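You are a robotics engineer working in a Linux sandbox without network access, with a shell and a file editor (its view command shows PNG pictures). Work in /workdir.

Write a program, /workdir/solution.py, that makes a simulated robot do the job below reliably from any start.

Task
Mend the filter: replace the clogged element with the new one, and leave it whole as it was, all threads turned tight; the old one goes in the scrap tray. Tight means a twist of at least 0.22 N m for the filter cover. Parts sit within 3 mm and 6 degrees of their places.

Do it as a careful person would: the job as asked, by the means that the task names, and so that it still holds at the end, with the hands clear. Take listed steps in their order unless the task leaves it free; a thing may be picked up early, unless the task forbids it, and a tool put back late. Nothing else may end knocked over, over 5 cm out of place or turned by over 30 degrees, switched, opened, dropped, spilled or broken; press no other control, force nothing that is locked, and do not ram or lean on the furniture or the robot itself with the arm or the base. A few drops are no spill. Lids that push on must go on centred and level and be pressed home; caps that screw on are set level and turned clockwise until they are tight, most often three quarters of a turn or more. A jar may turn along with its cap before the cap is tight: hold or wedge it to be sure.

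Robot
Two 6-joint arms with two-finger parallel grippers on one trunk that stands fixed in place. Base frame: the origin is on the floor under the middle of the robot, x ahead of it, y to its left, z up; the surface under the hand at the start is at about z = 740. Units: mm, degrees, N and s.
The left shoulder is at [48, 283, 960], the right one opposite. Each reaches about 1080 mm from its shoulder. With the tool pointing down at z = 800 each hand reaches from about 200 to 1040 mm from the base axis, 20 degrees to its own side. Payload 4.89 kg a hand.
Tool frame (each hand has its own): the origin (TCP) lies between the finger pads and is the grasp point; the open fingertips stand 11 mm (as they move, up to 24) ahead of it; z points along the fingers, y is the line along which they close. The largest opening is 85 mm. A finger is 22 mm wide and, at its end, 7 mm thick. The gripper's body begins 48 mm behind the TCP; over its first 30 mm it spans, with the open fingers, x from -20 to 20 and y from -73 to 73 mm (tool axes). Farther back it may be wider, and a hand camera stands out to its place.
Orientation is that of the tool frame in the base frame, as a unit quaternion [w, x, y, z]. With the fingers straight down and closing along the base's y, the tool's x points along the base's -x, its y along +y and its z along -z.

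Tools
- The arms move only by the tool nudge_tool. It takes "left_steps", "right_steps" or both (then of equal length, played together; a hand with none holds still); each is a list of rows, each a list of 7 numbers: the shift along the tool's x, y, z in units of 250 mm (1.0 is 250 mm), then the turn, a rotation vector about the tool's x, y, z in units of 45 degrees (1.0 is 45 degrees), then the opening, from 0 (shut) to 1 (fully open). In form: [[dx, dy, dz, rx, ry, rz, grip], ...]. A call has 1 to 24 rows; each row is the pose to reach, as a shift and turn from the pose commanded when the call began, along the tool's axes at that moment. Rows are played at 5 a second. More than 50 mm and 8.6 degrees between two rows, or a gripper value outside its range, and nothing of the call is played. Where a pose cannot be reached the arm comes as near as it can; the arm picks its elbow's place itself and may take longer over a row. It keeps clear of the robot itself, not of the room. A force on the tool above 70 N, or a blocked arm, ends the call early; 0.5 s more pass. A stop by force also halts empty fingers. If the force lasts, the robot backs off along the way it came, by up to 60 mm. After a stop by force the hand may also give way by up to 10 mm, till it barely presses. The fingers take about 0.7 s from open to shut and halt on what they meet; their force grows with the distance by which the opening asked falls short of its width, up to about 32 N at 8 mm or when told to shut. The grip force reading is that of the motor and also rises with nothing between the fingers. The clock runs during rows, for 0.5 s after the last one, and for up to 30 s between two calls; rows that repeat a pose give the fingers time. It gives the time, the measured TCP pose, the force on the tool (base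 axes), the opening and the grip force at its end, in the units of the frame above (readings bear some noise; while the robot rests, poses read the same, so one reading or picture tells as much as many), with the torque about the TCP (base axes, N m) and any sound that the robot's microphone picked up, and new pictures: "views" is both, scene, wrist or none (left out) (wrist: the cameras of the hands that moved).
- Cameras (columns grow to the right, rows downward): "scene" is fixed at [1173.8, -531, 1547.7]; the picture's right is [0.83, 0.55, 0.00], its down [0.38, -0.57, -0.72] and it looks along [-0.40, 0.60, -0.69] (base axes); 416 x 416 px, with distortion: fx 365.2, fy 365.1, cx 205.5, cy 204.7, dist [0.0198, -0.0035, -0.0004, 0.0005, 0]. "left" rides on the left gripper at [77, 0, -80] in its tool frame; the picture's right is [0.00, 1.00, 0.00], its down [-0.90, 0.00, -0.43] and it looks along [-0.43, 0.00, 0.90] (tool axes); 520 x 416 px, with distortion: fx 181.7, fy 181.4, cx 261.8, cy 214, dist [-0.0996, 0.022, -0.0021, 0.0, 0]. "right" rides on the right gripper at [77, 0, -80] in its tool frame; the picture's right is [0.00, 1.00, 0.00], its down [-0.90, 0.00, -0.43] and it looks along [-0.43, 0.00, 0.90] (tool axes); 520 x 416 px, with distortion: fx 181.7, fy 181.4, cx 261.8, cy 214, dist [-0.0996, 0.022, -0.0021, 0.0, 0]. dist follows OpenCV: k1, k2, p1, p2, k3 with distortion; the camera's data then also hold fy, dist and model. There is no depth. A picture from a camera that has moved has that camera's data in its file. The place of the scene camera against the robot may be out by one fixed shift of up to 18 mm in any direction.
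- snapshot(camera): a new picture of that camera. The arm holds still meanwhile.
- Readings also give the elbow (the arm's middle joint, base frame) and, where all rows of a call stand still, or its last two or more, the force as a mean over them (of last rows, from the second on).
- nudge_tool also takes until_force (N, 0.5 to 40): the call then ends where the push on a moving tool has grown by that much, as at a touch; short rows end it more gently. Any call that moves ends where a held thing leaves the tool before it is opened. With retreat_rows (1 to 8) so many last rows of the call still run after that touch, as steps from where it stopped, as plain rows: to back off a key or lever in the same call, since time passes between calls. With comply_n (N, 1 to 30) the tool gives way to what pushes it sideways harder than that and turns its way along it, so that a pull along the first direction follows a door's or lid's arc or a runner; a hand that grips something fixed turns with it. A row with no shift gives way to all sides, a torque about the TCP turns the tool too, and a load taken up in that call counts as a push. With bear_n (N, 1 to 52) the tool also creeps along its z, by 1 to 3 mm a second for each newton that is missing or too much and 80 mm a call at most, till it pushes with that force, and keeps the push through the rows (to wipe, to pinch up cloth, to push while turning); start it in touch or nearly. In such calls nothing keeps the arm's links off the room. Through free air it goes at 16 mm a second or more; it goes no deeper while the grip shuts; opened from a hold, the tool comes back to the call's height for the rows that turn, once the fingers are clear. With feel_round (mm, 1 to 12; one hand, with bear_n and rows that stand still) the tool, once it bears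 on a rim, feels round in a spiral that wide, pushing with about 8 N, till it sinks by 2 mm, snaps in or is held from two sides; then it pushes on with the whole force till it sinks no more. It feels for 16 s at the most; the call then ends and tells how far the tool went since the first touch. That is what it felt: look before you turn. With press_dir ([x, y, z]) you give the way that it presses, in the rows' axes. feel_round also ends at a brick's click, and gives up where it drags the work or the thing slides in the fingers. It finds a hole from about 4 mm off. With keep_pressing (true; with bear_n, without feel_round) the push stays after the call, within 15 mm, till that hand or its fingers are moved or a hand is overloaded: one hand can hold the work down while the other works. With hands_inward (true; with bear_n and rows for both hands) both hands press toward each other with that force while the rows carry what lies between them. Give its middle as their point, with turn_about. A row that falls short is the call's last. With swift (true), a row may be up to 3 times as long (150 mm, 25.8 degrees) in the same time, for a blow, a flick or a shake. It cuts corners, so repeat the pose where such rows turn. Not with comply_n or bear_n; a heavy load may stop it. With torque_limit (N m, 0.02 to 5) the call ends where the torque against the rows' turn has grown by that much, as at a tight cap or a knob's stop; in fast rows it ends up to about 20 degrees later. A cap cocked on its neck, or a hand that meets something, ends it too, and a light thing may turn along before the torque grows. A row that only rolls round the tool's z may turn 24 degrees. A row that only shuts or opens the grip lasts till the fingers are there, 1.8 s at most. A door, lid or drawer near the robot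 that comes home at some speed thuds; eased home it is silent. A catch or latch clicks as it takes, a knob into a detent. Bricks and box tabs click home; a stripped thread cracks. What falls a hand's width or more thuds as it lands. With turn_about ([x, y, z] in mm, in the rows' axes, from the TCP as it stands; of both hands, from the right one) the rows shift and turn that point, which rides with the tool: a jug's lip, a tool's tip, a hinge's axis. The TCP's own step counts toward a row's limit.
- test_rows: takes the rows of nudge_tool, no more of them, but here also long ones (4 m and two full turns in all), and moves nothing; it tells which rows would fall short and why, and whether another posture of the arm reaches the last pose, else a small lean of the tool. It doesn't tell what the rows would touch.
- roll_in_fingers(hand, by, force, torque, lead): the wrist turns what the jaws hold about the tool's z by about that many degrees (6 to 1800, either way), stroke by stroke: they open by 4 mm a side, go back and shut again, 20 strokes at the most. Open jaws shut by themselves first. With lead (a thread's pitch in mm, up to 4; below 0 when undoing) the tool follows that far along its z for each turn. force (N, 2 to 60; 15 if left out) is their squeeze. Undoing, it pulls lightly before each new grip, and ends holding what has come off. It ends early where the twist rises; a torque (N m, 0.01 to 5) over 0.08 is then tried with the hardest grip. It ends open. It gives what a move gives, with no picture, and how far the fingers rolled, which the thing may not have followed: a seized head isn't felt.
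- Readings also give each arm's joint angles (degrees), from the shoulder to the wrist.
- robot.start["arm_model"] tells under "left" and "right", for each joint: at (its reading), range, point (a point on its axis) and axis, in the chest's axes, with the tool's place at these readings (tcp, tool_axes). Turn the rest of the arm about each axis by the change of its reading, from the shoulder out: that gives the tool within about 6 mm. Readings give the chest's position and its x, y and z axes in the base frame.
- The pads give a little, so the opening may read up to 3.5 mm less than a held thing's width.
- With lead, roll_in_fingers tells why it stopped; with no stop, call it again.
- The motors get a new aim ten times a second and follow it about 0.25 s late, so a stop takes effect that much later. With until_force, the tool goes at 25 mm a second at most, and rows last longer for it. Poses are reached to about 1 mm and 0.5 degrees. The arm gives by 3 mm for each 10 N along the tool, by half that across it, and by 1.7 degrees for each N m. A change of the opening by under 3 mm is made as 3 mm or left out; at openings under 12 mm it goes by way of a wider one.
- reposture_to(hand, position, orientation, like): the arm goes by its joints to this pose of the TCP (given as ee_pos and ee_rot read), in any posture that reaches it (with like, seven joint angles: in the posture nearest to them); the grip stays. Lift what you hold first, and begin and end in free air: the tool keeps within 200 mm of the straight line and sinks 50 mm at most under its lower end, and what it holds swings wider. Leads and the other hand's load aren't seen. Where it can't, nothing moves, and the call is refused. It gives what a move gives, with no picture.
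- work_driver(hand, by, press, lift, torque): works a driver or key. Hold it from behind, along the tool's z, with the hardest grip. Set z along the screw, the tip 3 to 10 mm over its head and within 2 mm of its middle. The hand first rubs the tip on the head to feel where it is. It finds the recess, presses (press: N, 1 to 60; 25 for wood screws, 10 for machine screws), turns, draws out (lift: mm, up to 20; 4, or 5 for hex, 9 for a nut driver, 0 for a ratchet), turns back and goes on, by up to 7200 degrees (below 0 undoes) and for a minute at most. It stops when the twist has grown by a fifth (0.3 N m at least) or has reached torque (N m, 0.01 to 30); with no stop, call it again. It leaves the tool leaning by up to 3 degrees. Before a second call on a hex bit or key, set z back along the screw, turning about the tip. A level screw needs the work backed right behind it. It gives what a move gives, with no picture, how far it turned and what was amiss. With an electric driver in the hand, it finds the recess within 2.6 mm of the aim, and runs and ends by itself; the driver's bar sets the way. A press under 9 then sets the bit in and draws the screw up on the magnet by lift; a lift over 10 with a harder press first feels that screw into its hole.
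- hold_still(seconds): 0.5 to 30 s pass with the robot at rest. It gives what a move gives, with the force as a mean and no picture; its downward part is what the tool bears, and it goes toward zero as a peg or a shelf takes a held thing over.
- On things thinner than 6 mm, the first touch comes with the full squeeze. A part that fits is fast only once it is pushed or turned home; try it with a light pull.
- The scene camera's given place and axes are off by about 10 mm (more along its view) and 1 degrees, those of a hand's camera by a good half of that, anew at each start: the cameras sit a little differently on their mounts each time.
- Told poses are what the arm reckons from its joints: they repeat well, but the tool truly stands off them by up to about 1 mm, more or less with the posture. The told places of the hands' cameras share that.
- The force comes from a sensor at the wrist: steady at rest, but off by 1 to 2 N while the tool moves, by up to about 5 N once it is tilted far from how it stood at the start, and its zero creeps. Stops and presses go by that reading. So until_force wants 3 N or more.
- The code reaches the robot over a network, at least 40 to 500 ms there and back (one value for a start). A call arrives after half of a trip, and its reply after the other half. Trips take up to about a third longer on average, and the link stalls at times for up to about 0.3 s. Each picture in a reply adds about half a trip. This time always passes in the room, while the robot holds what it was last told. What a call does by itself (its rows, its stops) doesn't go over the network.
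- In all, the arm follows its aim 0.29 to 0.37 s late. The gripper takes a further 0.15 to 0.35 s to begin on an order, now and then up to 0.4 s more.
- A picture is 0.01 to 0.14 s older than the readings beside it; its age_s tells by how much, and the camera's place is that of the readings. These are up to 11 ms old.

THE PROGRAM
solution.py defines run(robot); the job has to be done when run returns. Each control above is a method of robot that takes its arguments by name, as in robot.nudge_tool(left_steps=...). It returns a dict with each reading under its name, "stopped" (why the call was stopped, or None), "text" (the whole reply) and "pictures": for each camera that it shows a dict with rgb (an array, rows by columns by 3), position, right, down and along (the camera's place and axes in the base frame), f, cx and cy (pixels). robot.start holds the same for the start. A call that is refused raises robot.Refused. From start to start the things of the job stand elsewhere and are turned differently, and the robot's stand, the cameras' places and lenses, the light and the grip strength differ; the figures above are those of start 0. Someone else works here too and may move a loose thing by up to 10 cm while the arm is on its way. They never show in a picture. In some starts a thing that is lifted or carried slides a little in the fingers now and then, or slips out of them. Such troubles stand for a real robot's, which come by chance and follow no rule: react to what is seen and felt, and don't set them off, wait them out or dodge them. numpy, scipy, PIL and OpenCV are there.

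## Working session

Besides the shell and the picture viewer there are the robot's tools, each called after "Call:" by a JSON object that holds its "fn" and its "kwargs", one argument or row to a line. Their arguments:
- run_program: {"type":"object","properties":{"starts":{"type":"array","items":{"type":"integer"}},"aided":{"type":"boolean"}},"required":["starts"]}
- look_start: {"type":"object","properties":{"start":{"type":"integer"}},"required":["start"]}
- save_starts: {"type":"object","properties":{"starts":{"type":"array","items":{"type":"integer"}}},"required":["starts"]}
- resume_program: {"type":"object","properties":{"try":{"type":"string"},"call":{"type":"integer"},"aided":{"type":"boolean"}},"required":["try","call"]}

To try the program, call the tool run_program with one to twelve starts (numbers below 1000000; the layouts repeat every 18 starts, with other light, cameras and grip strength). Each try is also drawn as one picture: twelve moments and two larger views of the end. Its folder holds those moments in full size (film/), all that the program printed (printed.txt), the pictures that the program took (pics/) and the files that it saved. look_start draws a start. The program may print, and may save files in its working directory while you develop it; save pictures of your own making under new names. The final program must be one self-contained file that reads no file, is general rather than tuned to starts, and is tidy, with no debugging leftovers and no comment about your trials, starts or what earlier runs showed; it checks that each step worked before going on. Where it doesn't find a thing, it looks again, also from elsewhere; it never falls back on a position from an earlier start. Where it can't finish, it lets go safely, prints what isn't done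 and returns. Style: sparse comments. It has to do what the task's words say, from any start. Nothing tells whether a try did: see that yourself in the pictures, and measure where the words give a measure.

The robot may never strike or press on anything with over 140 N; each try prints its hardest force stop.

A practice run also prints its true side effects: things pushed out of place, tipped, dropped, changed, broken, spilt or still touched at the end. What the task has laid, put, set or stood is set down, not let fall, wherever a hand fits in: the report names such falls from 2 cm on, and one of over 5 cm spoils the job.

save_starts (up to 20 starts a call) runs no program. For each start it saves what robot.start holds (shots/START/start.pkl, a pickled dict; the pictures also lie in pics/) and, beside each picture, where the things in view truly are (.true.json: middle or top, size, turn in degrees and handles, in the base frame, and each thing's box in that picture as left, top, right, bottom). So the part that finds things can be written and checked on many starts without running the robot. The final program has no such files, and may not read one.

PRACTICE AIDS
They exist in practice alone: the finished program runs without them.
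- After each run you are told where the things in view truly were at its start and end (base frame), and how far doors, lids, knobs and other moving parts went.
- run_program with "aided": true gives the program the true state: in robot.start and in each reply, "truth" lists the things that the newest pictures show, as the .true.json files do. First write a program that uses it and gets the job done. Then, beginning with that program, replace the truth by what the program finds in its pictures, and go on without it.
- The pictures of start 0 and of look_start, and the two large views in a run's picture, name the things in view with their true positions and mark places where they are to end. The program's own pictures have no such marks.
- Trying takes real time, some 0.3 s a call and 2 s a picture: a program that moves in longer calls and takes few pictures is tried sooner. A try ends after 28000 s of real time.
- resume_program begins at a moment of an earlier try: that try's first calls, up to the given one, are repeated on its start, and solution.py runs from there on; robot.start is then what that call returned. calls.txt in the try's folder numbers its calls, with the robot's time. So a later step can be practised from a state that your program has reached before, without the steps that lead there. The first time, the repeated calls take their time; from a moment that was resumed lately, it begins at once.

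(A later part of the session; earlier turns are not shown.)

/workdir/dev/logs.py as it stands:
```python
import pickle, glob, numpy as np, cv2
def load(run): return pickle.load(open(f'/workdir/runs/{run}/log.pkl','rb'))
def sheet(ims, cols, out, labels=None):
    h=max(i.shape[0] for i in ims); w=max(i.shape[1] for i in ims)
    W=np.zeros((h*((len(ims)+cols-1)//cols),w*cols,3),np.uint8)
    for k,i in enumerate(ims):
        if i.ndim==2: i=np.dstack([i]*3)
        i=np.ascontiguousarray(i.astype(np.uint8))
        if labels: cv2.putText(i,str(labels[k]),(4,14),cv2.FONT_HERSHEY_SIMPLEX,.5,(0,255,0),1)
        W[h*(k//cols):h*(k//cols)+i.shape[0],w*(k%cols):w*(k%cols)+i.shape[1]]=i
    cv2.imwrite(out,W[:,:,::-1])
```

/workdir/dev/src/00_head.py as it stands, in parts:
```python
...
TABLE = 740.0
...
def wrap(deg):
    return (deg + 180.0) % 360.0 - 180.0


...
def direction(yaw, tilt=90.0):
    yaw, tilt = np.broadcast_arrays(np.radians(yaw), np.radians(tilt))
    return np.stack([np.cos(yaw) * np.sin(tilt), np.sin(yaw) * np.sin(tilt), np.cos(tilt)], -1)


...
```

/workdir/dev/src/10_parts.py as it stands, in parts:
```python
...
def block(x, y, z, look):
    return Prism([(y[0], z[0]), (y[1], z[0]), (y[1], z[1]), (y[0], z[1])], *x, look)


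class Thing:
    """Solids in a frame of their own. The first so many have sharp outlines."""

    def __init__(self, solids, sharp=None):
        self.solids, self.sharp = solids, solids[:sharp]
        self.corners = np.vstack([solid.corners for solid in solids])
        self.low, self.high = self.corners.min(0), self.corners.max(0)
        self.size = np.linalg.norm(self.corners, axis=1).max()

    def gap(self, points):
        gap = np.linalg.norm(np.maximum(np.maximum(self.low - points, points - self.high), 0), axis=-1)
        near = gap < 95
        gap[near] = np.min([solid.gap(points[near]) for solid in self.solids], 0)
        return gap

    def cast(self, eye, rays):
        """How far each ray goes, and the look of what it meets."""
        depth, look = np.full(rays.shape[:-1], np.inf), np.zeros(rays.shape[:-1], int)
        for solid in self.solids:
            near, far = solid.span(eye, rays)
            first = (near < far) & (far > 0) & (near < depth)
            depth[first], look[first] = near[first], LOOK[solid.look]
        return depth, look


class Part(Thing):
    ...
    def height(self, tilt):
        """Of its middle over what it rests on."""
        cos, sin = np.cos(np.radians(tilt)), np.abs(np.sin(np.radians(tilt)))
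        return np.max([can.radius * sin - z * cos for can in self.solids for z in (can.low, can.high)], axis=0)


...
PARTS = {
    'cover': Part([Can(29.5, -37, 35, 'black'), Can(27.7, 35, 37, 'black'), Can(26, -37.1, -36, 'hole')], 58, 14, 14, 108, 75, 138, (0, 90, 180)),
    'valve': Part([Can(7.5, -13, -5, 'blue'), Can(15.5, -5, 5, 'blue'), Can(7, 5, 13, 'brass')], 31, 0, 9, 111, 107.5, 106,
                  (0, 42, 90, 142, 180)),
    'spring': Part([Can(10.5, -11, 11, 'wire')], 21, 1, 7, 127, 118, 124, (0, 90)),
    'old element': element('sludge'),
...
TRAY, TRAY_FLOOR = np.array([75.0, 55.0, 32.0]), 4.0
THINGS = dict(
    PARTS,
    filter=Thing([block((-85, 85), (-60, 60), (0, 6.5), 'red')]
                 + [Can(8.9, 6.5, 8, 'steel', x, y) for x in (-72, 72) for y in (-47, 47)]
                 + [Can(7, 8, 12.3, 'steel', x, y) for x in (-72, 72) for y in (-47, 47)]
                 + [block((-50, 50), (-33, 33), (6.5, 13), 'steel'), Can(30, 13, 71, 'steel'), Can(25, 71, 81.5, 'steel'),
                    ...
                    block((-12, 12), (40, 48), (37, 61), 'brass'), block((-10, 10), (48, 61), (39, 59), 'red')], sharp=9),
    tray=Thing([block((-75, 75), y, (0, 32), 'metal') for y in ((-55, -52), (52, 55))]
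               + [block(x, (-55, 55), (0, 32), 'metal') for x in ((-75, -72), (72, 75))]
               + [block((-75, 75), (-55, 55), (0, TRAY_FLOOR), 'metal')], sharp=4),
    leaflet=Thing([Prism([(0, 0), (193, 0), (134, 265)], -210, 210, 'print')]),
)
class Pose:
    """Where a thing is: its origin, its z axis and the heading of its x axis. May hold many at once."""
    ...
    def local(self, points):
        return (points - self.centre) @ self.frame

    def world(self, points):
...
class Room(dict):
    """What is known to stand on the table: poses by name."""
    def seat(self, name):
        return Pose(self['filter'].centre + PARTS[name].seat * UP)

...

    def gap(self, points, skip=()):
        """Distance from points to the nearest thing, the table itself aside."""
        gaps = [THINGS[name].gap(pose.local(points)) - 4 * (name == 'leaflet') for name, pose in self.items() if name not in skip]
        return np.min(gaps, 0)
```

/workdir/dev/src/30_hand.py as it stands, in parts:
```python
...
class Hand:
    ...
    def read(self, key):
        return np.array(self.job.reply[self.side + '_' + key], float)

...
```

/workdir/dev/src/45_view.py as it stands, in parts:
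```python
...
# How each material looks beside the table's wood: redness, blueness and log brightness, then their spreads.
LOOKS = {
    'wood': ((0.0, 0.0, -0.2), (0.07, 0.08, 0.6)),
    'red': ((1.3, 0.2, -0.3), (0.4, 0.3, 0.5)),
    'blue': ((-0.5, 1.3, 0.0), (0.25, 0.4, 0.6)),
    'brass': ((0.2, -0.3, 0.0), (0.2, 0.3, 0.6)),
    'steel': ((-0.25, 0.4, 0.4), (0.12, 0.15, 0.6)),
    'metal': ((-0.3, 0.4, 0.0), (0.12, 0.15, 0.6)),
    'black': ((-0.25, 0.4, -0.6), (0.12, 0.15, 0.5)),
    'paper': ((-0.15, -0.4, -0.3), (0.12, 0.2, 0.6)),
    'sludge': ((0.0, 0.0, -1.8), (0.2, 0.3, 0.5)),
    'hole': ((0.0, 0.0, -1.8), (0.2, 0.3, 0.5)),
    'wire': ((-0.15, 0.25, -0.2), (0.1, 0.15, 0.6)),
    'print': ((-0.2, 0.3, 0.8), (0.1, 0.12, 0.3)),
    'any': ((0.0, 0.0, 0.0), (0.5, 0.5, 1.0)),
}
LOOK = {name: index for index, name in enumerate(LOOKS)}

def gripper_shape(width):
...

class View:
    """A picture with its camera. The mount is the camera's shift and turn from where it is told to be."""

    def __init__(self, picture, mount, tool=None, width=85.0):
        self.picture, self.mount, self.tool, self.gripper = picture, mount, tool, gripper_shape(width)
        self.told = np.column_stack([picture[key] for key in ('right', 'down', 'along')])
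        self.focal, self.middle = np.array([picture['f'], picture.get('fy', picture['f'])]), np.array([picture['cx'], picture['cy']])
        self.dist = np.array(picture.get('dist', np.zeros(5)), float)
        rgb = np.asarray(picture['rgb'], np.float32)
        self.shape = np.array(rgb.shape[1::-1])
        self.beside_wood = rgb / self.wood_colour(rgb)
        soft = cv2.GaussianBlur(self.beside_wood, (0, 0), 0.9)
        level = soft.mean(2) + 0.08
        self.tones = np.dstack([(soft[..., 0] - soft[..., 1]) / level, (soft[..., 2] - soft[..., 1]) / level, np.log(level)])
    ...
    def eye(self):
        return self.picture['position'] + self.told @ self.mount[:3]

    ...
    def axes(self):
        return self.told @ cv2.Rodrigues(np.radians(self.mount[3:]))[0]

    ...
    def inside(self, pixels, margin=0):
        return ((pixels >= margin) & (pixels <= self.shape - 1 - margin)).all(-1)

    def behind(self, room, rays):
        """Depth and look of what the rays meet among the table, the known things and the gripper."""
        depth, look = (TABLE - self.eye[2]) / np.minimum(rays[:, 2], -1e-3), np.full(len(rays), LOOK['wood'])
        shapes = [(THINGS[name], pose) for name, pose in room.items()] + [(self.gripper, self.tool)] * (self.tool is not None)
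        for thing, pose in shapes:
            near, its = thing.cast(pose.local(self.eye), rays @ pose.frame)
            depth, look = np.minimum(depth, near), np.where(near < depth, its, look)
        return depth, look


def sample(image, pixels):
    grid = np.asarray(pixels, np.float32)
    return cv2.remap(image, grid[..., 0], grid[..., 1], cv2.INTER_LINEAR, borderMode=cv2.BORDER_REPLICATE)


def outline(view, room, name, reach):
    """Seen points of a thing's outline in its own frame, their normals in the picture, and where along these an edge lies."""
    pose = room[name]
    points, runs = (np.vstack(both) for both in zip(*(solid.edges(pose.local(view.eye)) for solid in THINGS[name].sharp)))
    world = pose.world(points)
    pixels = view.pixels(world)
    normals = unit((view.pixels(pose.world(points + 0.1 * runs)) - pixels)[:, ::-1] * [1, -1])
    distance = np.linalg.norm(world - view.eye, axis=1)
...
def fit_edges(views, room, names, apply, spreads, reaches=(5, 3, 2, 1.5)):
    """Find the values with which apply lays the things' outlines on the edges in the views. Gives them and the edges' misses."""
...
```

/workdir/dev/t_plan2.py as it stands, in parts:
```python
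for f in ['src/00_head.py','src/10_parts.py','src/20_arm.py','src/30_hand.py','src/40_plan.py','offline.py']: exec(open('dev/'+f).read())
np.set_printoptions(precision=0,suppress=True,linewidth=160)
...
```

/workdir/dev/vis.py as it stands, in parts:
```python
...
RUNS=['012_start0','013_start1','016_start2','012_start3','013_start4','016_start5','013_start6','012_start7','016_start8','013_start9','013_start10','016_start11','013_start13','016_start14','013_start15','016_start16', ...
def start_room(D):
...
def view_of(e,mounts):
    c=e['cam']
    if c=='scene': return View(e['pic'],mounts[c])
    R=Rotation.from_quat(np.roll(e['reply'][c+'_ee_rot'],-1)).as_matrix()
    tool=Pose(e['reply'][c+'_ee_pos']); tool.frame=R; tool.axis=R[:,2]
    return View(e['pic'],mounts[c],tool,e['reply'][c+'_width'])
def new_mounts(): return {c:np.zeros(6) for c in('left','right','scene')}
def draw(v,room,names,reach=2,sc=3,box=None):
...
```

View /workdir/pics/m.png

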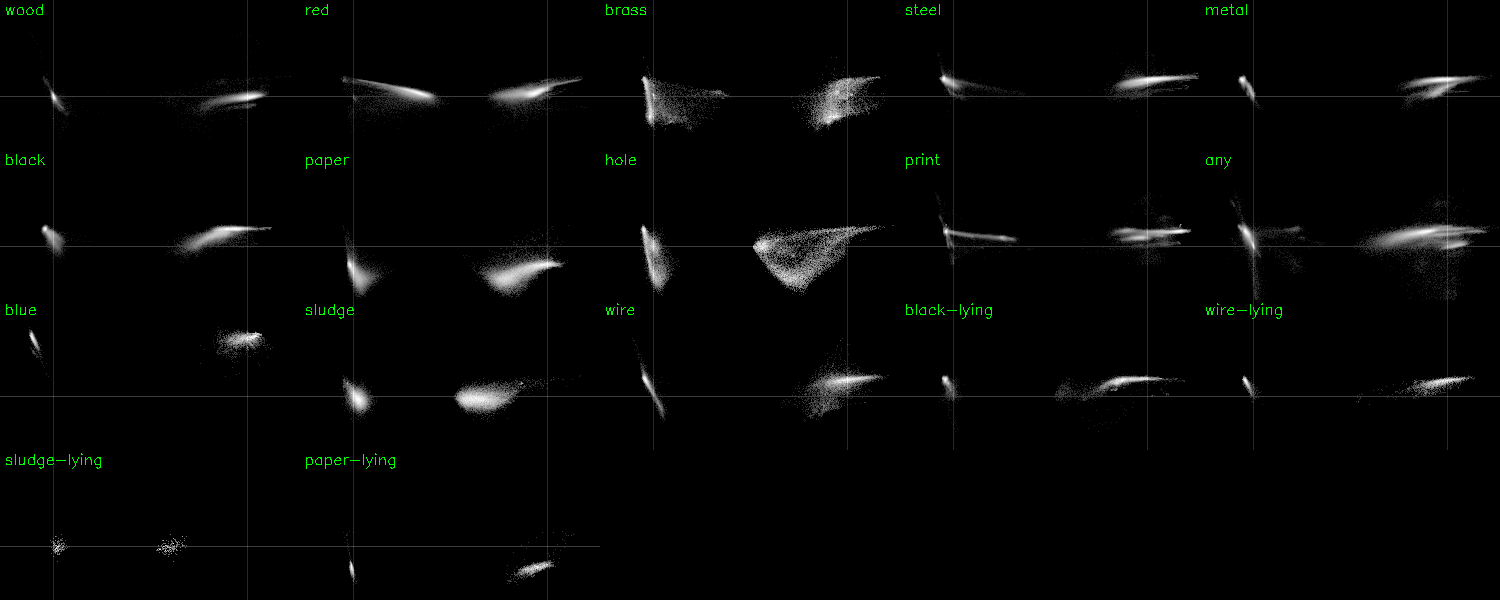

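```bash
cd /workdir/dev && python - <<'E'
s=open('src/45_view.py').read()
a=s.index("LOOKS = {"); b=s.index("LOOK = {")
s=s[:a]+'''LOOKS = {
    'wood': ((0.01, -0.01, -0.15), (0.045, 0.065, 0.5)),
    'red': ((1.1, 0.07, -0.4), (0.3, 0.1, 0.45)),
    'blue': ((-0.36, 1.0, -0.1), (0.1, 0.25, 0.5)),
    'brass': ((0.1, -0.25, -0.2), (0.2, 0.2, 0.5)),
    'steel': ((-0.14, 0.29, 0.15), (0.08, 0.08, 0.45)),
    'metal': ((-0.18, 0.26, -0.15), (0.08, 0.11, 0.35)),
    'black': ((-0.12, 0.26, -0.65), (0.08, 0.1, 0.42)),
    'paper': ((0.03, -0.47, -0.65), (0.1, 0.14, 0.5)),
    'sludge': ((0.08, -0.04, -1.85), (0.1, 0.12, 0.35)),
    'hole': ((0.0, -0.05, -1.6), (0.15, 0.3, 0.5)),
    'wire': ((-0.12, 0.24, -0.2), (0.07, 0.1, 0.45)),
    'print': ((-0.14, 0.27, 0.65), (0.06, 0.06, 0.3)),
    'any': ((0.0, 0.1, -0.3), (0.4, 0.4, 1.0)),
}
'''+s[b:]
s=s.replace('''        for thing, pose in shapes:
            near, its = thing.cast(pose.local(self.eye), rays @ pose.frame)
            depth, look = np.minimum(depth, near), np.where(near < depth, its, look)
        return depth, look
''','''        for thing, pose in shapes:
            close = np.flatnonzero(np.linalg.norm(np.cross(rays, pose.centre - self.eye), axis=1) < thing.size)
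            if len(close):
                near, its = thing.cast(pose.local(self.eye), rays[close] @ pose.frame)
                first = near < depth[close]
                depth[close[first]], look[close[first]] = near[first], its[first]
        return depth, look

    def gains(self, pixels, known):
        """For each pixel and look, from -1 to 1: how much better that look explains it than the known one."""
        means, spreads = np.array(list(LOOKS.values())).transpose(1, 0, 2)
        tones = self.tones[pixels[:, 1], pixels[:, 0], None]
        fits = np.maximum(-0.5 * (((tones - means) / spreads) ** 2).sum(2) - np.log(spreads).sum(1), -1.0)
        before = np.where(known == LOOK['any'], fits.max(1), fits[np.arange(len(known)), known])
        gains = np.clip((fits - before[:, None]) / 3, -1, 1)
        # The leaflet shows pictures of the parts, so nothing in front of it counts in favour.
        return np.where(known[:, None] == LOOK['print'], np.minimum((fits - fits.max(1, keepdims=True) + 2) / 3, 0).clip(-1), gains)
''')
open('src/45_view.py','w').write(s)
s=open('src/10_parts.py').read()
s=s.replace('''    def gap(self, points, skip=()):
        """Distance from points''','''    def without(self, *names):
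        return Room({name: pose for name, pose in self.items() if name not in names})

    def ground(self, points):
        """Height of what lies under each point."""
        tops = np.column_stack([points[:, :2], np.full(len(points), TABLE + 400)])
        drops = [THINGS[name].cast(pose.local(tops), np.tile(-pose.frame[2], (len(tops), 1)))[0] for name, pose in self.items()
                 if name != 'leaflet']
        return TABLE + 400 - np.min(drops + [np.full(len(tops), 400.0)], 0)

    def gap(self, points, skip=()):
        """Distance from points''')
s=s.replace("        return (points - self.centre) @ self.frame\n","        return ((points - self.centre)[..., None, :] @ self.frame)[..., 0, :] if self.frame.ndim > 2 else (points - self.centre) @ self.frame\n")
open('src/10_parts.py','w').write(s)
E
cat > src/47_find.py <<'E'


# ---------------------------------------------------------------- finding things

MARKS = {'leaflet': 'print', 'filter': 'red', 'tray': 'metal', 'cover': 'black', 'valve': 'blue', 'spring': 'wire',
         'old element': 'sludge', 'new element': 'paper'}


def pixel_grid(view, low, high, step):
    low, high = np.maximum(low, 0), np.minimum(high, view.shape - 1)
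    return np.stack(np.meshgrid(*(np.arange(a, b, step) for a, b in zip(low, high))), -1).round().astype(int)


class Patch:
    """The pixels round a place in one view, to try poses of a thing on."""

    def __init__(self, view, room, centre, radius, count=900):
        ring = view.pixels(centre + radius * np.vstack([np.eye(3), -np.eye(3), direction(np.arange(45, 360, 90))]))
        low, high = np.maximum(ring.min(0), 0), np.minimum(ring.max(0), view.shape)
        step = max(1.0, np.sqrt(np.prod(np.maximum(high - low, 1)) / count))
        pixels = pixel_grid(view, low, high, step).reshape(-1, 2)
        self.eye, self.rays = view.eye, view.rays(pixels) if len(pixels) else np.zeros((0, 3))
        self.depth, known = view.behind(room, self.rays)
        self.gains = view.gains(pixels, known)
        self.blind = known == LOOK['print']
        self.area = (step * np.linalg.norm(centre - view.eye) / view.focal[0]) ** 2 * (self.rays @ view.axes[:, 2]) ** 3

    def score(self, thing, poses):
        """For each pose: the area that speaks for it less the area that speaks against it, and the area that can tell."""
        depth, look = thing.cast(poses.local(self.eye)[:, None], self.rays @ poses.frame)
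        shown = (depth < self.depth + 0.5) * self.area
        return np.array([(self.gains[np.arange(len(self.rays)), look] * shown).sum(1), shown @ ~self.blind])


def evidence(views, room, name, pose):
    """How well the views bear out a pose, from -1 to 1, and how much of the thing each of them shows."""
    thing = THINGS[name]
    one = Pose(pose.centre[None], pose.axis[None], pose.yaw[None])
    score, area = sum(Patch(view, room.without(name), pose.centre, 1.1 * thing.size).score(thing, one)[:, 0] for view in views)
    return score / max(area, 1.0), area / len(views) / np.prod(np.sort(thing.high - thing.low)[1:])


def hints(view, room, name, count=3):
    """Places where the view has a spot of the thing's colour that nothing known accounts for."""
    grid = pixel_grid(view, (0, 0), view.shape, 2)
    pixels = grid.reshape(-1, 2)
    rays = view.rays(pixels)
    depth, known = view.behind(room, rays)
    places = view.eye + rays * depth[:, None]
    gains = np.maximum(view.gains(pixels, known)[:, LOOK[MARKS[name]]], 0)
    gains = (gains * (depth < 1500)).reshape(grid.shape[:2]).astype(np.float32)
    size = 0.22 * THINGS[name].size * view.focal[0] / (view.eye[2] - TABLE)
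    spots = cv2.GaussianBlur(gains, (0, 0), size) - 0.8 * cv2.GaussianBlur(gains, (0, 0), 3 * size)
    peaks = (spots == cv2.dilate(spots, np.ones((2 * int(2 * size) + 1,) * 2))) & (spots > 0.08)
    on_table = (places[:, 0] > 250) & (np.linalg.norm(places[:, :2], axis=1) < 1300)
    best = [i for i in np.argsort(-(spots * peaks).ravel())[:peaks.sum()] if on_table[i]][:count]
    lift = {'leaflet': 110.0, 'filter': 0.0}.get(name, 0.45 * (THINGS[name].high - THINGS[name].low)[2])
    return [places[i] + rays[i] * lift / rays[i, 2] for i in best]


def rest_near(views, room, name, near, spread, tilts=(0,), headings=(0, 360)):
    """The pose at rest near a place that the views bear out best, and its score."""
    thing, rng, best = THINGS[name], np.random.default_rng(0), (-np.inf, None)
    room = room.without(name)

    def descend(rows, centre, reach, scale, rounds):
        patches = [Patch(view, room, centre, thing.size + reach) for view in views]
        for _ in range(rounds):
            rows[:, 2] = room.ground(rows) + thing.height(rows[:, 3]) if name in PARTS else TABLE
            scores = sum(patch.score(thing, Pose(rows[:, :3], direction(rows[:, 4], rows[:, 3]), rows[:, 4]))[0] for patch in patches)
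            top, scale = rows[np.argsort(-scores)[:8]], 0.62 * scale
            rows = np.vstack([top, top[rng.integers(0, 8, 70)] + rng.normal(size=(70, 5)) * scale])
        return scores.max(), rows

    for tilt in tilts:
        count = 300 if tilt % 180 or name not in PARTS else 100
        rows = np.column_stack([near + rng.normal(size=(count, 3)) * spread, np.full(count, tilt), rng.uniform(*headings, count)])
        _, rows = descend(rows, near, 1.5 * spread, np.array([0.6 * spread, 0.6 * spread, 0, 0, 25]), 3)
        score, rows = descend(rows, rows[0, :3], 0.3 * spread, np.array([0.2 * spread, 0.2 * spread, 0, 0, 12]), 4)
        if score > best[0]:
            best = score, Pose(rows[0, :3], direction(rows[0, 4], tilt), rows[0, 4])
    return best


def spot(views, room, name):
    """Where a thing is that may be anywhere in the newest view, or None."""
    options = dict(tilts=PARTS[name].rests) if name in PARTS else dict(headings=(30, 150) if name == 'leaflet' else (0, 360))
    found = [rest_near(views, room, name, near, 6 + 0.3 * THINGS[name].size, **options) for near in hints(views[-1], room, name)]
    for _, pose in sorted(found, key=lambda item: -item[0]):
        quality, shown = evidence(views, room, name, pose)
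        if quality > 0.3 and shown > 0.15 and stands_out(views[-1], room, name, pose):
            return pose
    return None


def stands_out(view, room, name, pose):
    """Whether the thing's colour ends at its outline, as that of the floor or a cabinet would not."""
    around = Patch(view, Room(room, **{name: pose}), pose.centre, 1.8 * THINGS[name].size + 10)
    return name == 'leaflet' or (around.gains[:, LOOK[MARKS[name]]] > 0.5).mean() < 0.15


def sharpen(views, room, name, spreads, reaches=(4, 2.5, 1.5), frame=np.eye(3)):
    """Fit a thing's outline. The spreads are for its shift along the frame's axes and its turn about them."""
    start, trial = room[name], Room(room)

    def apply(values):
        turn = cv2.Rodrigues(np.radians(frame @ values[3:]))[0]
        trial[name] = Pose(start.centre + frame @ values[:3], turn @ start.axis, start.yaw + (frame @ values[3:])[2])

    fit_edges(views, trial, [name], apply, np.maximum(spreads, 1e-3), reaches)
    return trial[name]
E
cat > t_survey.py <<'E'
from vis import *
import time
ims=[]
for r in RUNS:
    D=load(r); T=start_room(D); mounts=new_mounts(); t=time.time(); room=Room(); line=r
    views=[View(D['start']['pictures']['scene'],mounts['scene']), view_of(D['log'][0],mounts)]
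    for n in ('leaflet','filter','tray','new element'):
        p=spot(views,room,n)
        if p is None: line+=f' | {n} NONE'; continue
        room[n]=p; q=evidence(views,room,n,p)
        if n=='filter': room['cover']=room.seat('cover')
        line+=f' | {(p.centre-T[n].centre)[:2].round()} {wrap(p.yaw-T[n].yaw) if n not in PARTS else p.tilt:.0f} q{q[0]:.2f} s{q[1]:.2f}'
    print(line,'%.1fs'%(time.time()-t))
E
python t_survey.py
```

```text
012_start0 | [-26.  25.] 2 q0.79 s0.81 | [-6.  3.] 2 q0.49 s0.87 | [-17.  24.] -2 q0.63 s1.08 | new element NONE 2.0s
013_start1 | [-13.  20.] 1 q0.81 s0.78 | [-6.  7.] 3 q0.71 s0.89 | [5. 8.] 179 q0.75 s1.00 | [-6. 14.] 0 q0.40 s0.77 1.7s
016_start2 | [-9. 14.] -1 q0.80 s0.90 | [-6.  0.] 2 q0.56 s0.90 | [-10.   8.] -1 q0.80 s1.07 | [-1. 14.] 0 q0.31 s0.84 1.9s
012_start3 | [-1.  1.] -0 q0.78 s0.81 | [-1.  6.] 3 q0.70 s0.83 | [3. 4.] -2 q0.82 s0.87 | [-8.  4.] 0 q0.44 s0.70 1.7s
013_start4 | [ -2. -10.] 0 q0.78 s0.87 | [-2. -5.] 3 q0.71 s0.88 | [ 4. -7.] -2 q0.81 s1.02 | new element NONE 1.5s
016_start5 | [ 3. -1.] -1 q0.77 s0.80 | [-3. -1.] 1 q0.80 s0.88 | [2. 0.] 178 q0.79 s0.99 | [0. 0.] 0 q0.53 s0.80 2.1s
013_start6 | [-43.  -0.] -2 q0.79 s0.66 | [ 1. -6.] 1 q0.38 s0.79 | [-10.   3.] -3 q0.52 s1.01 | new element NONE 2.9s
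012_start7 | [325. 691.] -79 q0.81 s0.74 | [-223.   27.] 165 q0.49 s0.80 | [-145.  910.] 87 q0.99 s0.65 | new element NONE 2.5s
016_start8 | [-25.  -1.] -1 q0.81 s0.73 | [-6.  0.] -178 q0.60 s0.83 | [-5.  5.] -2 q0.72 s1.02 | new element NONE 2.0s
013_start9 | [-13.   6.] 1 q0.78 s0.77 | [-3.  5.] -2 q0.67 s0.87 | [ -0. -11.] -180 q0.64 s0.81 | new element NONE 2.2s
013_start10 | [12.  3.] 1 q0.75 s0.89 | [15.  5.] -0 q0.73 s0.88 | [13.  2.] 178 q0.86 s1.01 | [17.  5.] 0 q0.59 s0.69 2.0s
016_start11 | [-12.  -6.] -3 q0.78 s0.74 | [3. 2.] -178 q0.60 s0.85 | [1. 0.] 178 q0.67 s1.05 | [ 7. -5.] 0 q0.40 s0.86 1.5s
013_start13 | [-56.  -2.] 5 q0.82 s0.69 | [-14.  -2.] 7 q0.48 s0.87 | [-11.   1.] 0 q0.51 s0.99 | new element NONE 2.6s
016_start14 | [ 3. -2.] -1 q0.74 s0.79 | [12.  5.] -3 q0.65 s0.87 | [9. 6.] 177 q0.85 s1.07 | [12.  4.] 0 q0.57 s0.79 1.6s
013_start15 | [ 13. -17.] 4 q0.76 s0.79 | [ 21. -11.] -1 q0.63 s0.83 | [ 12. -18.] 178 q0.78 s0.74 | [ 27. -12.] 0 q0.57 s0.76 1.6s
016_start16 | [ -4. -10.] 3 q0.79 s0.75 | [ 5. -5.] -5 q0.66 s0.86 | [ 3. -4.] 179 q0.76 s0.97 | new element NONE 1.8s
013_start17 | [-15.  47.] 8 q0.80 s0.84 | [-7.  2.] 1 q0.53 s0.85 | [-3.  5.] 2 q0.70 s0.99 | new element NONE 2.0s
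```

```bash
cd /workdir/dev && cat > t_survey.py <<'E'
from vis import *
import time
ims=[]
for r in RUNS:
  D=load(r); T=start_room(D)
  for k in (0,3):
    mounts=new_mounts(); t=time.time(); room=Room(); line=r
    views=[view_of(D['log'][k],mounts)]; bad=False
    for n in ('leaflet','filter','tray','new element'):
        p=spot(views,room,n)
        if p is None: line+=f' | {n} NONE'; bad=True; continue
        room[n]=p; q=evidence(views,room,n,p); bad|=np.linalg.norm(p.centre-T[n].centre)>30
        if n=='filter': room['cover']=room.seat('cover')
        line+=f' | {(p.centre-T[n].centre)[:2].round()} {wrap(p.yaw-T[n].yaw) if n not in PARTS else p.tilt:.0f} q{q[0]:.2f} s{q[1]:.2f}'
    print(line,'%.1fs'%(time.time()-t))
    if bad: ims.append(views[0].picture['rgb'])
if ims: sheet(ims[:6],3,'/workdir/pics/m.png')
E
python t_survey.py
```

```text
012_start0 | [ 1. 13.] 2 q0.81 s0.66 | [-3.  3.] 1 q0.72 s0.85 | [-2.  5.] -1 q0.96 s1.06 | [-1. -1.] 0 q0.64 s0.78 1.0s
012_start0 | [-10.   7.] 3 q0.81 s0.59 | [-8. -3.] -1 q0.83 s0.88 | [ -4. -22.] 178 q0.86 s0.70 | [-6. -1.] 0 q0.72 s0.75 1.1s
013_start1 | [ 4. 10.] 1 q0.76 s0.53 | [1. 3.] 1 q0.80 s0.86 | [5. 3.] 178 q0.98 s1.06 | [3. 4.] 0 q0.68 s0.71 1.1s
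013_start1 | [227. 865.] 80 q0.90 s0.60 | [ -7. -14.] 179 q0.82 s0.90 | [ -9. -17.] -2 q0.86 s0.69 | new element NONE 1.5s
016_start2 | [-0.  3.] 1 q0.81 s0.73 | [-3. -5.] 1 q0.60 s0.86 | [ 0. -4.] -0 q0.89 s1.08 | [-112. -401.] 90 q0.54 s0.94 1.2s
016_start2 | [ 4. -0.] 1 q0.77 s0.55 | [-1. -3.] -0 q0.78 s0.89 | [ -0. -15.] 179 q0.79 s0.69 | [-1. -7.] 0 q0.62 s0.75 1.1s
012_start3 | [7. 8.] -1 q0.85 s0.54 | [4. 4.] 1 q0.75 s0.86 | [6. 2.] 177 q0.99 s1.06 | [12. 10.] 0 q0.70 s0.33 1.2s
012_start3 | [3. 9.] -0 q0.78 s0.64 | [2. 0.] -2 q0.89 s0.89 | [  7. -19.] -0 q0.89 s0.70 | [ 7. -0.] 0 q0.64 s0.86 1.0s
013_start4 | [ 9. 17.] 5 q0.71 s0.69 | [ 4. -1.] 0 q0.67 s0.89 | [ 6. -1.] -0 q0.99 s1.05 | new element NONE 1.0s
013_start4 | [ 0. 10.] 4 q0.83 s0.59 | [0. 6.] -1 q0.84 s0.86 | [ 4. 13.] -1 q0.71 s0.75 | [-4.  7.] 0 q0.56 s0.82 1.3s
016_start5 | [ 5. -1.] -1 q0.78 s0.50 | [ 4. -2.] 1 q0.66 s0.87 | [4. 0.] -178 q0.94 s1.06 | [ 2. -5.] 0 q0.77 s0.69 1.2s
016_start5 | [-1.  4.] -1 q0.72 s0.41 | [-1. -3.] 179 q0.82 s0.92 | [ -0. -17.] 178 q0.84 s0.69 | new element NONE 1.0s
013_start6 | [ 6. -1.] -0 q0.75 s0.47 | [ 5. -6.] -2 q0.70 s0.90 | [4. 1.] -180 q0.84 s1.07 | [ 581. -276.] 90 q0.66 s0.80 1.3s
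013_start6 | [ 1. -6.] -1 q0.70 s0.40 | [-1. -3.] 179 q0.81 s0.90 | [  5. -14.] -179 q0.85 s0.71 | new element NONE 1.0s
012_start7 | [210. 867.] 96 q0.89 s0.58 | [-4. -6.] -2 q0.87 s0.88 | [  0. -22.] -180 q0.84 s0.69 | [-3. -6.] 0 q0.70 s0.79 1.7s
012_start7 | [4. 6.] 3 q0.75 s0.53 | [ 1. -8.] 1 q0.71 s0.86 | [ 2. -2.] -2 q0.84 s1.06 | [ -4. -14.] 0 q0.70 s0.66 1.2s
016_start8 | [7. 8.] 3 q0.76 s0.48 | [0. 2.] 1 q0.73 s0.87 | [2. 5.] 1 q0.94 s1.05 | [-1. -1.] 0 q0.56 s0.77 1.2s
016_start8 | [ 5. -1.] -1 q0.72 s0.49 | [ 8. -5.] -1 q0.82 s0.86 | [  8. -23.] -3 q0.84 s0.69 | [ 7. -4.] 0 q0.64 s0.71 1.1s
013_start9 | [241. 852.] 95 q0.82 s0.58 | [ 9. -6.] 1 q0.86 s0.90 | [ 12. -27.] 178 q0.91 s0.69 | [ 9. -1.] 0 q0.72 s0.72 1.4s
013_start9 | [ 5. -7.] -1 q0.82 s0.58 | [ 5. -0.] 1 q0.81 s0.86 | [ 8. -4.] -179 q0.99 s1.06 | [ 4. -1.] 0 q0.69 s0.73 1.0s
013_start10 | [ 8. -1.] -2 q0.85 s0.68 | [6. 1.] 0 q0.80 s0.89 | [7. 2.] -180 q0.95 s1.07 | [ 7. -3.] 0 q0.67 s0.76 1.1s
013_start10 | [ 7. -1.] -1 q0.75 s0.64 | [ 3. -2.] 178 q0.83 s0.91 | [5. 0.] -1 q0.81 s0.72 | [ 3. -2.] 0 q0.62 s0.84 1.2s
016_start11 | [10. -1.] 1 q0.78 s0.44 | [ 5. -4.] 2 q0.83 s0.85 | [ 7. -3.] -178 q0.94 s1.06 | [ 5. -5.] 0 q0.62 s0.80 1.2s
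016_start11 | [4. 9.] 1 q0.70 s0.49 | [5. 4.] 2 q0.87 s0.89 | [6. 0.] 0 q0.87 s0.74 | [3. 4.] 0 q0.74 s0.72 1.3s
013_start13 | [ 2. -7.] -2 q0.73 s0.51 | [-5. -3.] 1 q0.74 s0.88 | [-4.  1.] 1 q0.95 s1.07 | [-8. -7.] 0 q0.59 s0.74 1.3s
013_start13 | [-2.  5.] 2 q0.69 s0.51 | [ 3. -1.] -2 q0.91 s0.88 | [ 7. -3.] 180 q0.82 s0.73 | [3. 2.] 0 q0.72 s0.79 1.2s
016_start14 | [2. 5.] 0 q0.80 s0.49 | [1. 0.] 2 q0.75 s0.88 | [ 7. -5.] 179 q0.99 s1.05 | [5. 6.] 0 q0.62 s0.75 1.1s
016_start14 | [-6. -3.] 1 q0.79 s0.56 | [-5. -4.] 3 q0.82 s0.87 | [ -6. -21.] -0 q0.86 s0.70 | [-6. -6.] 0 q0.70 s0.79 1.0s
013_start15 | [230. 826.] 74 q0.88 s0.58 | [2. 2.] 1 q0.88 s0.90 | [2. 1.] 178 q0.88 s0.74 | [ 4. -1.] 0 q0.66 s0.74 1.7s
013_start15 | [-3.  4.] 1 q0.82 s0.55 | [-3.  3.] 0 q0.82 s0.87 | [-2.  2.] -180 q0.99 s1.07 | [-4.  1.] 0 q0.65 s0.86 1.2s
016_start16 | [ 1. -5.] -1 q0.79 s0.45 | [-3.  1.] 2 q0.80 s0.90 | [ 2. -1.] -178 q0.98 s1.05 | [-4.  2.] 0 q0.67 s0.78 1.0s
016_start16 | [243. 860.] 89 q0.89 s0.59 | [-2.  0.] -0 q0.78 s0.90 | [ 2. -9.] 2 q0.77 s0.71 | [-6. -5.] 0 q0.64 s0.81 1.3s
013_start17 | [5. 2.] 1 q0.83 s0.62 | [ 1. -2.] 1 q0.72 s0.87 | [1. 0.] 179 q0.97 s1.07 | [ 2. -8.] 0 q0.69 s0.67 1.6s
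013_start17 | [-1.  9.] 3 q0.83 s0.69 | [ 2. -3.] -0 q0.83 s0.84 | [  3. -20.] 180 q0.83 s0.69 | [ 3. -6.] 0 q0.81 s0.69 1.5s
```

View /workdir/pics/m.png

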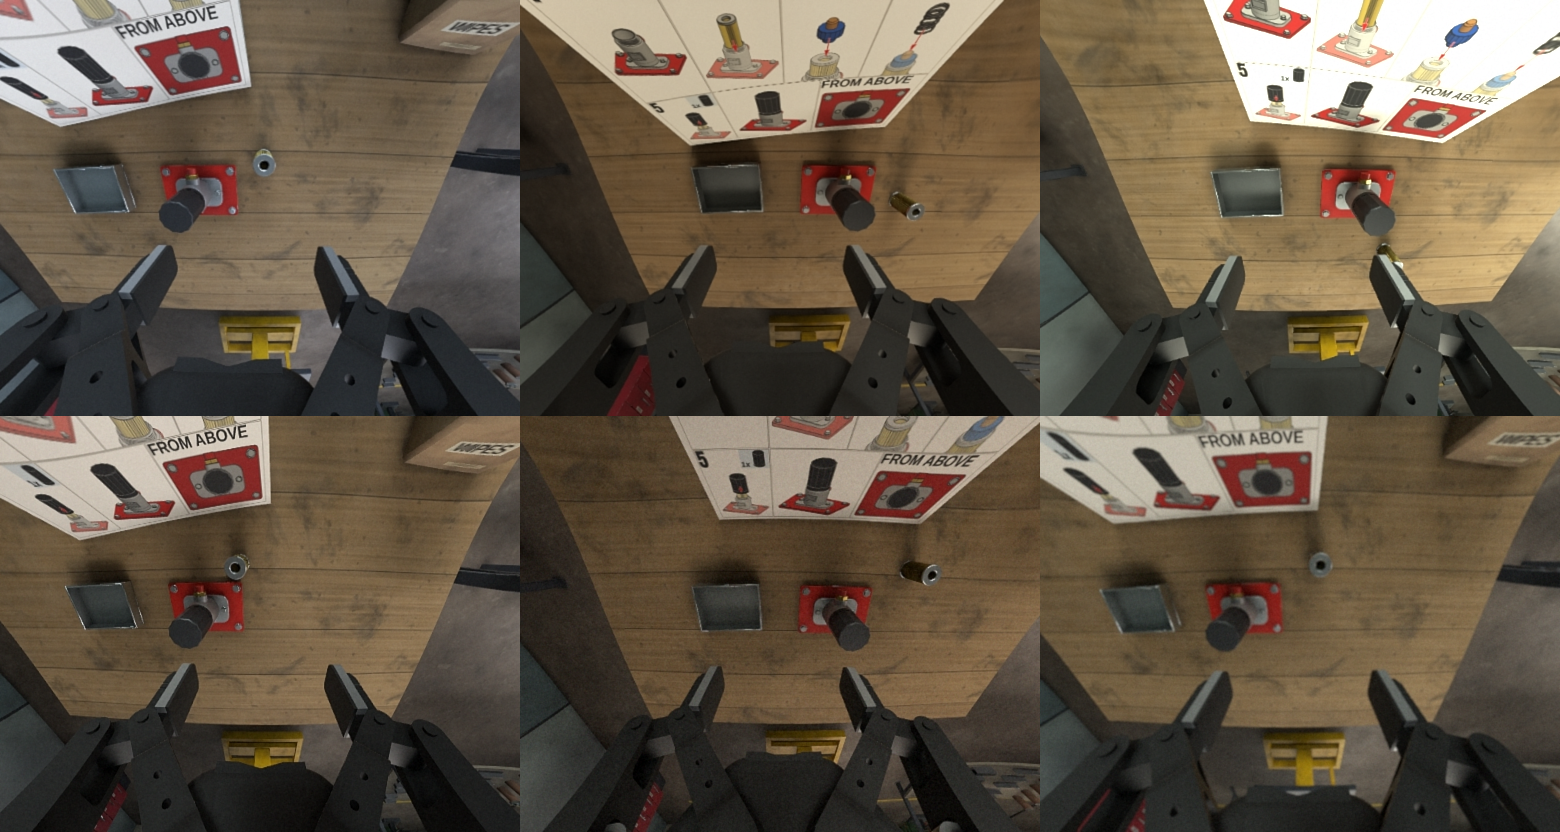

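```bash
cd /workdir/dev && python - <<'E'
s=open('src/45_view.py').read()
s=s.replace('''class View:
    """A picture with its camera. The mount is the camera's shift and turn from where it is told to be."""

    def __init__(self, picture, mount, tool=None, width=85.0):
        self.picture, self.mount, self.tool, self.gripper = picture, mount, tool, gripper_shape(width)
''','''class Top:
    """The table's top as a grid of 10 mm cells: where wood was seen, and how far in from its rim each cell is."""

    def __init__(self):
        self.cells = np.stack(np.meshgrid(np.arange(100.0, 1500, 10), np.arange(-1000.0, 1000, 10), TABLE, indexing='ij'), -1)[:, :, 0]
        self.wood = np.zeros(self.cells.shape[:2], np.uint8)
        self.inward = np.full(self.wood.shape, 1e3)

    def see(self, view):
        pixels = view.pixels(self.cells)
        tones = sample(view.tones, pixels)
        wood = view.inside(pixels) & (np.abs(tones[..., :2]).max(2) < 0.12) & (tones[..., 2] > -1.0)
        self.wood |= cv2.morphologyEx(wood.astype(np.uint8), cv2.MORPH_OPEN, np.ones((3, 3)))
        pieces = cv2.findContours(self.wood, cv2.RETR_EXTERNAL, cv2.CHAIN_APPROX_SIMPLE)[0]
        if pieces:
            hull = cv2.fillConvexPoly(np.zeros_like(self.wood), cv2.convexHull(max(pieces, key=cv2.contourArea)), 1)
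            self.inward = 10 * cv2.distanceTransform(hull, cv2.DIST_L2, 3)

    def cell(self, points):
        index = np.clip(np.round((points[..., :2] - self.cells[0, 0, :2]) / 10), 0, np.array(self.wood.shape) - 1).astype(int)
        return index[..., 0], index[..., 1]

    def holds(self, points, margin=0.0):
        return self.inward[self.cell(points)] > margin

    def bare(self, points):
        return (cv2.blur(self.wood.astype(np.float32), (7, 7))[self.cell(points)] > 0.85) & self.holds(points, 120)


class View:
    """A picture with its camera. The mount is the camera's shift and turn from where it is told to be."""

    def __init__(self, picture, mount, top, tool=None, width=85.0):
        self.picture, self.mount, self.top, self.tool, self.gripper = picture, mount, top, tool, gripper_shape(width)
''')
s=s.replace('''        depth, look = (TABLE - self.eye[2]) / np.minimum(rays[:, 2], -1e-3), np.full(len(rays), LOOK['wood'])
''','''        depth = (TABLE - self.eye[2]) / np.minimum(rays[:, 2], -1e-3)
        look = np.where(self.top.holds(self.eye + rays * depth[:, None], 10), LOOK['wood'], LOOK['any'])
''')
a=s.index("        before = np.where(known =="); b=s.index("\n\ndef sample")
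s=s[:a]+'''        # Nothing counts in favour off the table, nor in front of the leaflet with its pictures of the parts.
        gains = np.where(known[:, None] >= LOOK['print'], np.minimum(fits - fits.max(1, keepdims=True) + 2, 0),
                         fits - fits[np.arange(len(known)), known, None])
        return np.clip(gains / 3, -1, 1) * (np.arange(len(LOOKS)) != LOOK['any'])
'''+s[b:]
open('src/45_view.py','w').write(s)
s=open('src/10_parts.py').read()
a=s.index("    tray=Thing("); b=s.index("    leaflet=Thing")
s=s[:a]+'''    tray=Thing(walls(74.8, 54.8, 32, 'metal') + walls(75, 55, 31.8, 'any') + [block((-73, 73), (-53, 53), (0, TRAY_FLOOR), 'metal')],
               sharp=4),
'''+s[b:]
s=s.replace('''class Thing:''','''def walls(x, y, top, look):
    return [block(*span, (0, top), look) for span in (((-x, x), (-y, 2 - y)), ((-x, x), (y - 2, y)), ((-x, 2 - x), (-y, y)), ((x - 2, x), (-y, y)))]


class Thing:''')
open('src/10_parts.py','w').write(s)
s=open('src/47_find.py').read()
s=s.replace("self.blind = known == LOOK['print']","self.blind = known >= LOOK['print']")
s=s.replace("""MARKS = {'leaflet': 'print', 'filter': 'red', 'tray': 'metal', 'cover': 'black', 'valve': 'blue', 'spring': 'wire',
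         'old element': 'sludge', 'new element': 'paper'}
""","""MARKS = {'leaflet': ['print'], 'filter': ['red'], 'tray': ['metal'], 'cover': ['black'], 'valve': ['blue'], 'spring': ['wire'],
         'old element': ['sludge', 'steel'], 'new element': ['paper', 'steel']}
""")
s=s.replace("    gains = np.maximum(view.gains(pixels, known)[:, LOOK[MARKS[name]]], 0)\n    gains = (gains * (depth < 1500)).reshape","    gains = marked(view.gains(pixels, known), name).reshape")
s=s.replace("""    on_table = (places[:, 0] > 250) & (np.linalg.norm(places[:, :2], axis=1) < 1300)
    best = [i for i in np.argsort(-(spots * peaks).ravel())[:peaks.sum()] if on_table[i]][:count]
""","""    best = np.argsort(-(spots * peaks).ravel())[:min(count, peaks.sum())]
""")
s=s.replace("def hints(","""def marked(gains, name):
    return np.maximum(gains[:, [LOOK[look] for look in MARKS[name]]].max(1), 0)


def hints(""")
s=s.replace("(around.gains[:, LOOK[MARKS[name]]] > 0.5).mean() < 0.15","(marked(around.gains, name) > 0.5).mean() < 0.15")
open('src/47_find.py','w').write(s)
s=open('vis.py').read()
s=s.replace("View(e['pic'],mounts[c])","View(e['pic'],mounts[c],mounts['top'])").replace("View(e['pic'],mounts[c],tool","View(e['pic'],mounts[c],mounts['top'],tool")
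s=s.replace("def new_mounts(): return {c:np.zeros(6) for c in('left','right','scene')}","def new_mounts(): return dict({c:np.zeros(6) for c in('left','right','scene')},top=Top())")
open('vis.py','w').write(s)
s=open('t_survey.py').read()
s=s.replace("; bad=False","; bad=False; mounts['top'].see(views[0]); tops.append(np.dstack([mounts['top'].wood*255,(mounts['top'].inward>0)*120,mounts['top'].bare(mounts['top'].cells)*255]))").replace("ims=[]","ims=[];tops=[]")
s=s.replace("    print(line","    if bad or k==3: print(line").replace("if ims: sheet(ims[:6],3,'/workdir/pics/m.png')","sheet(tops,7,'/workdir/pics/m.png')")
open('t_survey.py','w').write(s)
E
python t_survey.py
```

```text
012_start0 | [-5. -8.] -2 q0.72 s0.44 | [-9. -0.] -2 q0.75 s0.88 | [-10.   1.] 179 q0.77 s0.72 | [-5.  1.] 0 q0.70 s0.76 1.2s
013_start1 | [ -8. -13.] -0 q0.52 s0.22 | [ -6. -14.] 179 q0.73 s0.91 | [-11. -12.] 178 q0.76 s0.70 | [ -4. -12.] 0 q0.76 s0.54 1.5s
016_start2 | [ 3. -1.] 0 q0.68 s0.36 | [-2. -2.] -1 q0.74 s0.88 | [-3.  8.] 3 q0.79 s0.71 | [-2. -6.] 0 q0.59 s0.74 1.5s
012_start3 | [ 7. -1.] -1 q0.74 s0.50 | [ 6. -0.] -1 q0.79 s0.86 | [7. 3.] -3 q0.77 s0.74 | [ 6. -0.] 0 q0.67 s0.86 1.2s
013_start4 | [7. 6.] 1 q0.77 s0.47 | [ 4. -0.] 2 q0.66 s0.87 | [2. 3.] 177 q0.92 s1.07 | [ 137. -464.] 90 q0.76 s0.17 1.0s
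013_start4 | [4. 2.] 2 q0.77 s0.49 | [0. 7.] 1 q0.75 s0.87 | [ 2. 19.] 2 q0.79 s0.74 | [-3.  5.] 0 q0.60 s0.85 1.2s
016_start5 | [-0. -2.] -1 q0.60 s0.26 | [-2. -3.] 0 q0.77 s0.89 | [-4.  4.] 178 q0.77 s0.74 | [1. 0.] 0 q0.64 s0.53 1.3s
013_start6 | [ 4. -6.] -2 q0.55 s0.26 | [ 0. -3.] 2 q0.77 s0.86 | [ 5. -4.] 178 q0.77 s0.74 | [-1. -1.] 0 q0.81 s0.50 1.5s
012_start7 | [ 5. -6.] 0 q0.70 s0.41 | [-0. -9.] 0 q0.69 s0.84 | [ 0. -1.] 1 q0.92 s1.05 | [ -6. -13.] 0 q0.71 s0.67 1.2s
016_start8 | [ 7. -4.] -0 q0.67 s0.36 | [ 4. -5.] 178 q0.71 s0.91 | [ 2. -2.] -3 q0.78 s0.73 | [ 9. -3.] 0 q0.70 s0.72 1.5s
013_start9 | [ 4. -1.] 0 q0.78 s0.42 | [ 5. -1.] 0 q0.74 s0.85 | [ 3. -0.] 178 q0.91 s1.06 | [ 4. -1.] 0 q0.71 s0.72 1.3s
013_start10 | [ 5. -2.] -0 q0.69 s0.43 | [ 5. -1.] -2 q0.80 s0.88 | [2. 5.] -1 q0.79 s0.74 | [ 5. -1.] 0 q0.58 s0.83 1.3s
016_start11 | [ 3. -3.] -1 q0.70 s0.42 | [4. 2.] 179 q0.77 s0.92 | [ 1. 10.] -1 q0.78 s0.74 | [5. 3.] 0 q0.71 s0.73 1.4s
013_start13 | [-2.  5.] 2 q0.62 s0.37 | [ 5. -0.] 180 q0.76 s0.91 | [7. 3.] -2 q0.76 s0.74 | [6. 1.] 0 q0.77 s0.77 1.3s
016_start14 | [-8.  4.] 2 q0.76 s0.49 | [-6. -4.] 180 q0.72 s0.90 | [-12.   2.] -1 q0.76 s0.74 | [-7. -5.] 0 q0.71 s0.80 1.3s
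013_start15 | [-3.  5.] 1 q0.79 s0.49 | [-5.  1.] -2 q0.72 s0.88 | [-8.  5.] 178 q0.92 s1.07 | [-5.  0.] 0 q0.64 s0.84 0.9s
016_start16 | [1. 4.] -1 q0.61 s0.25 | [-3.  1.] -1 q0.73 s0.88 | [-3. 12.] -179 q0.77 s0.73 | [-8. -5.] 0 q0.55 s0.84 1.2s
013_start17 | [-0.  3.] 1 q0.80 s0.52 | [ 4. -3.] -1 q0.74 s0.88 | [2. 2.] 3 q0.79 s0.72 | [ 3. -6.] 0 q0.81 s0.69 1.2s
```

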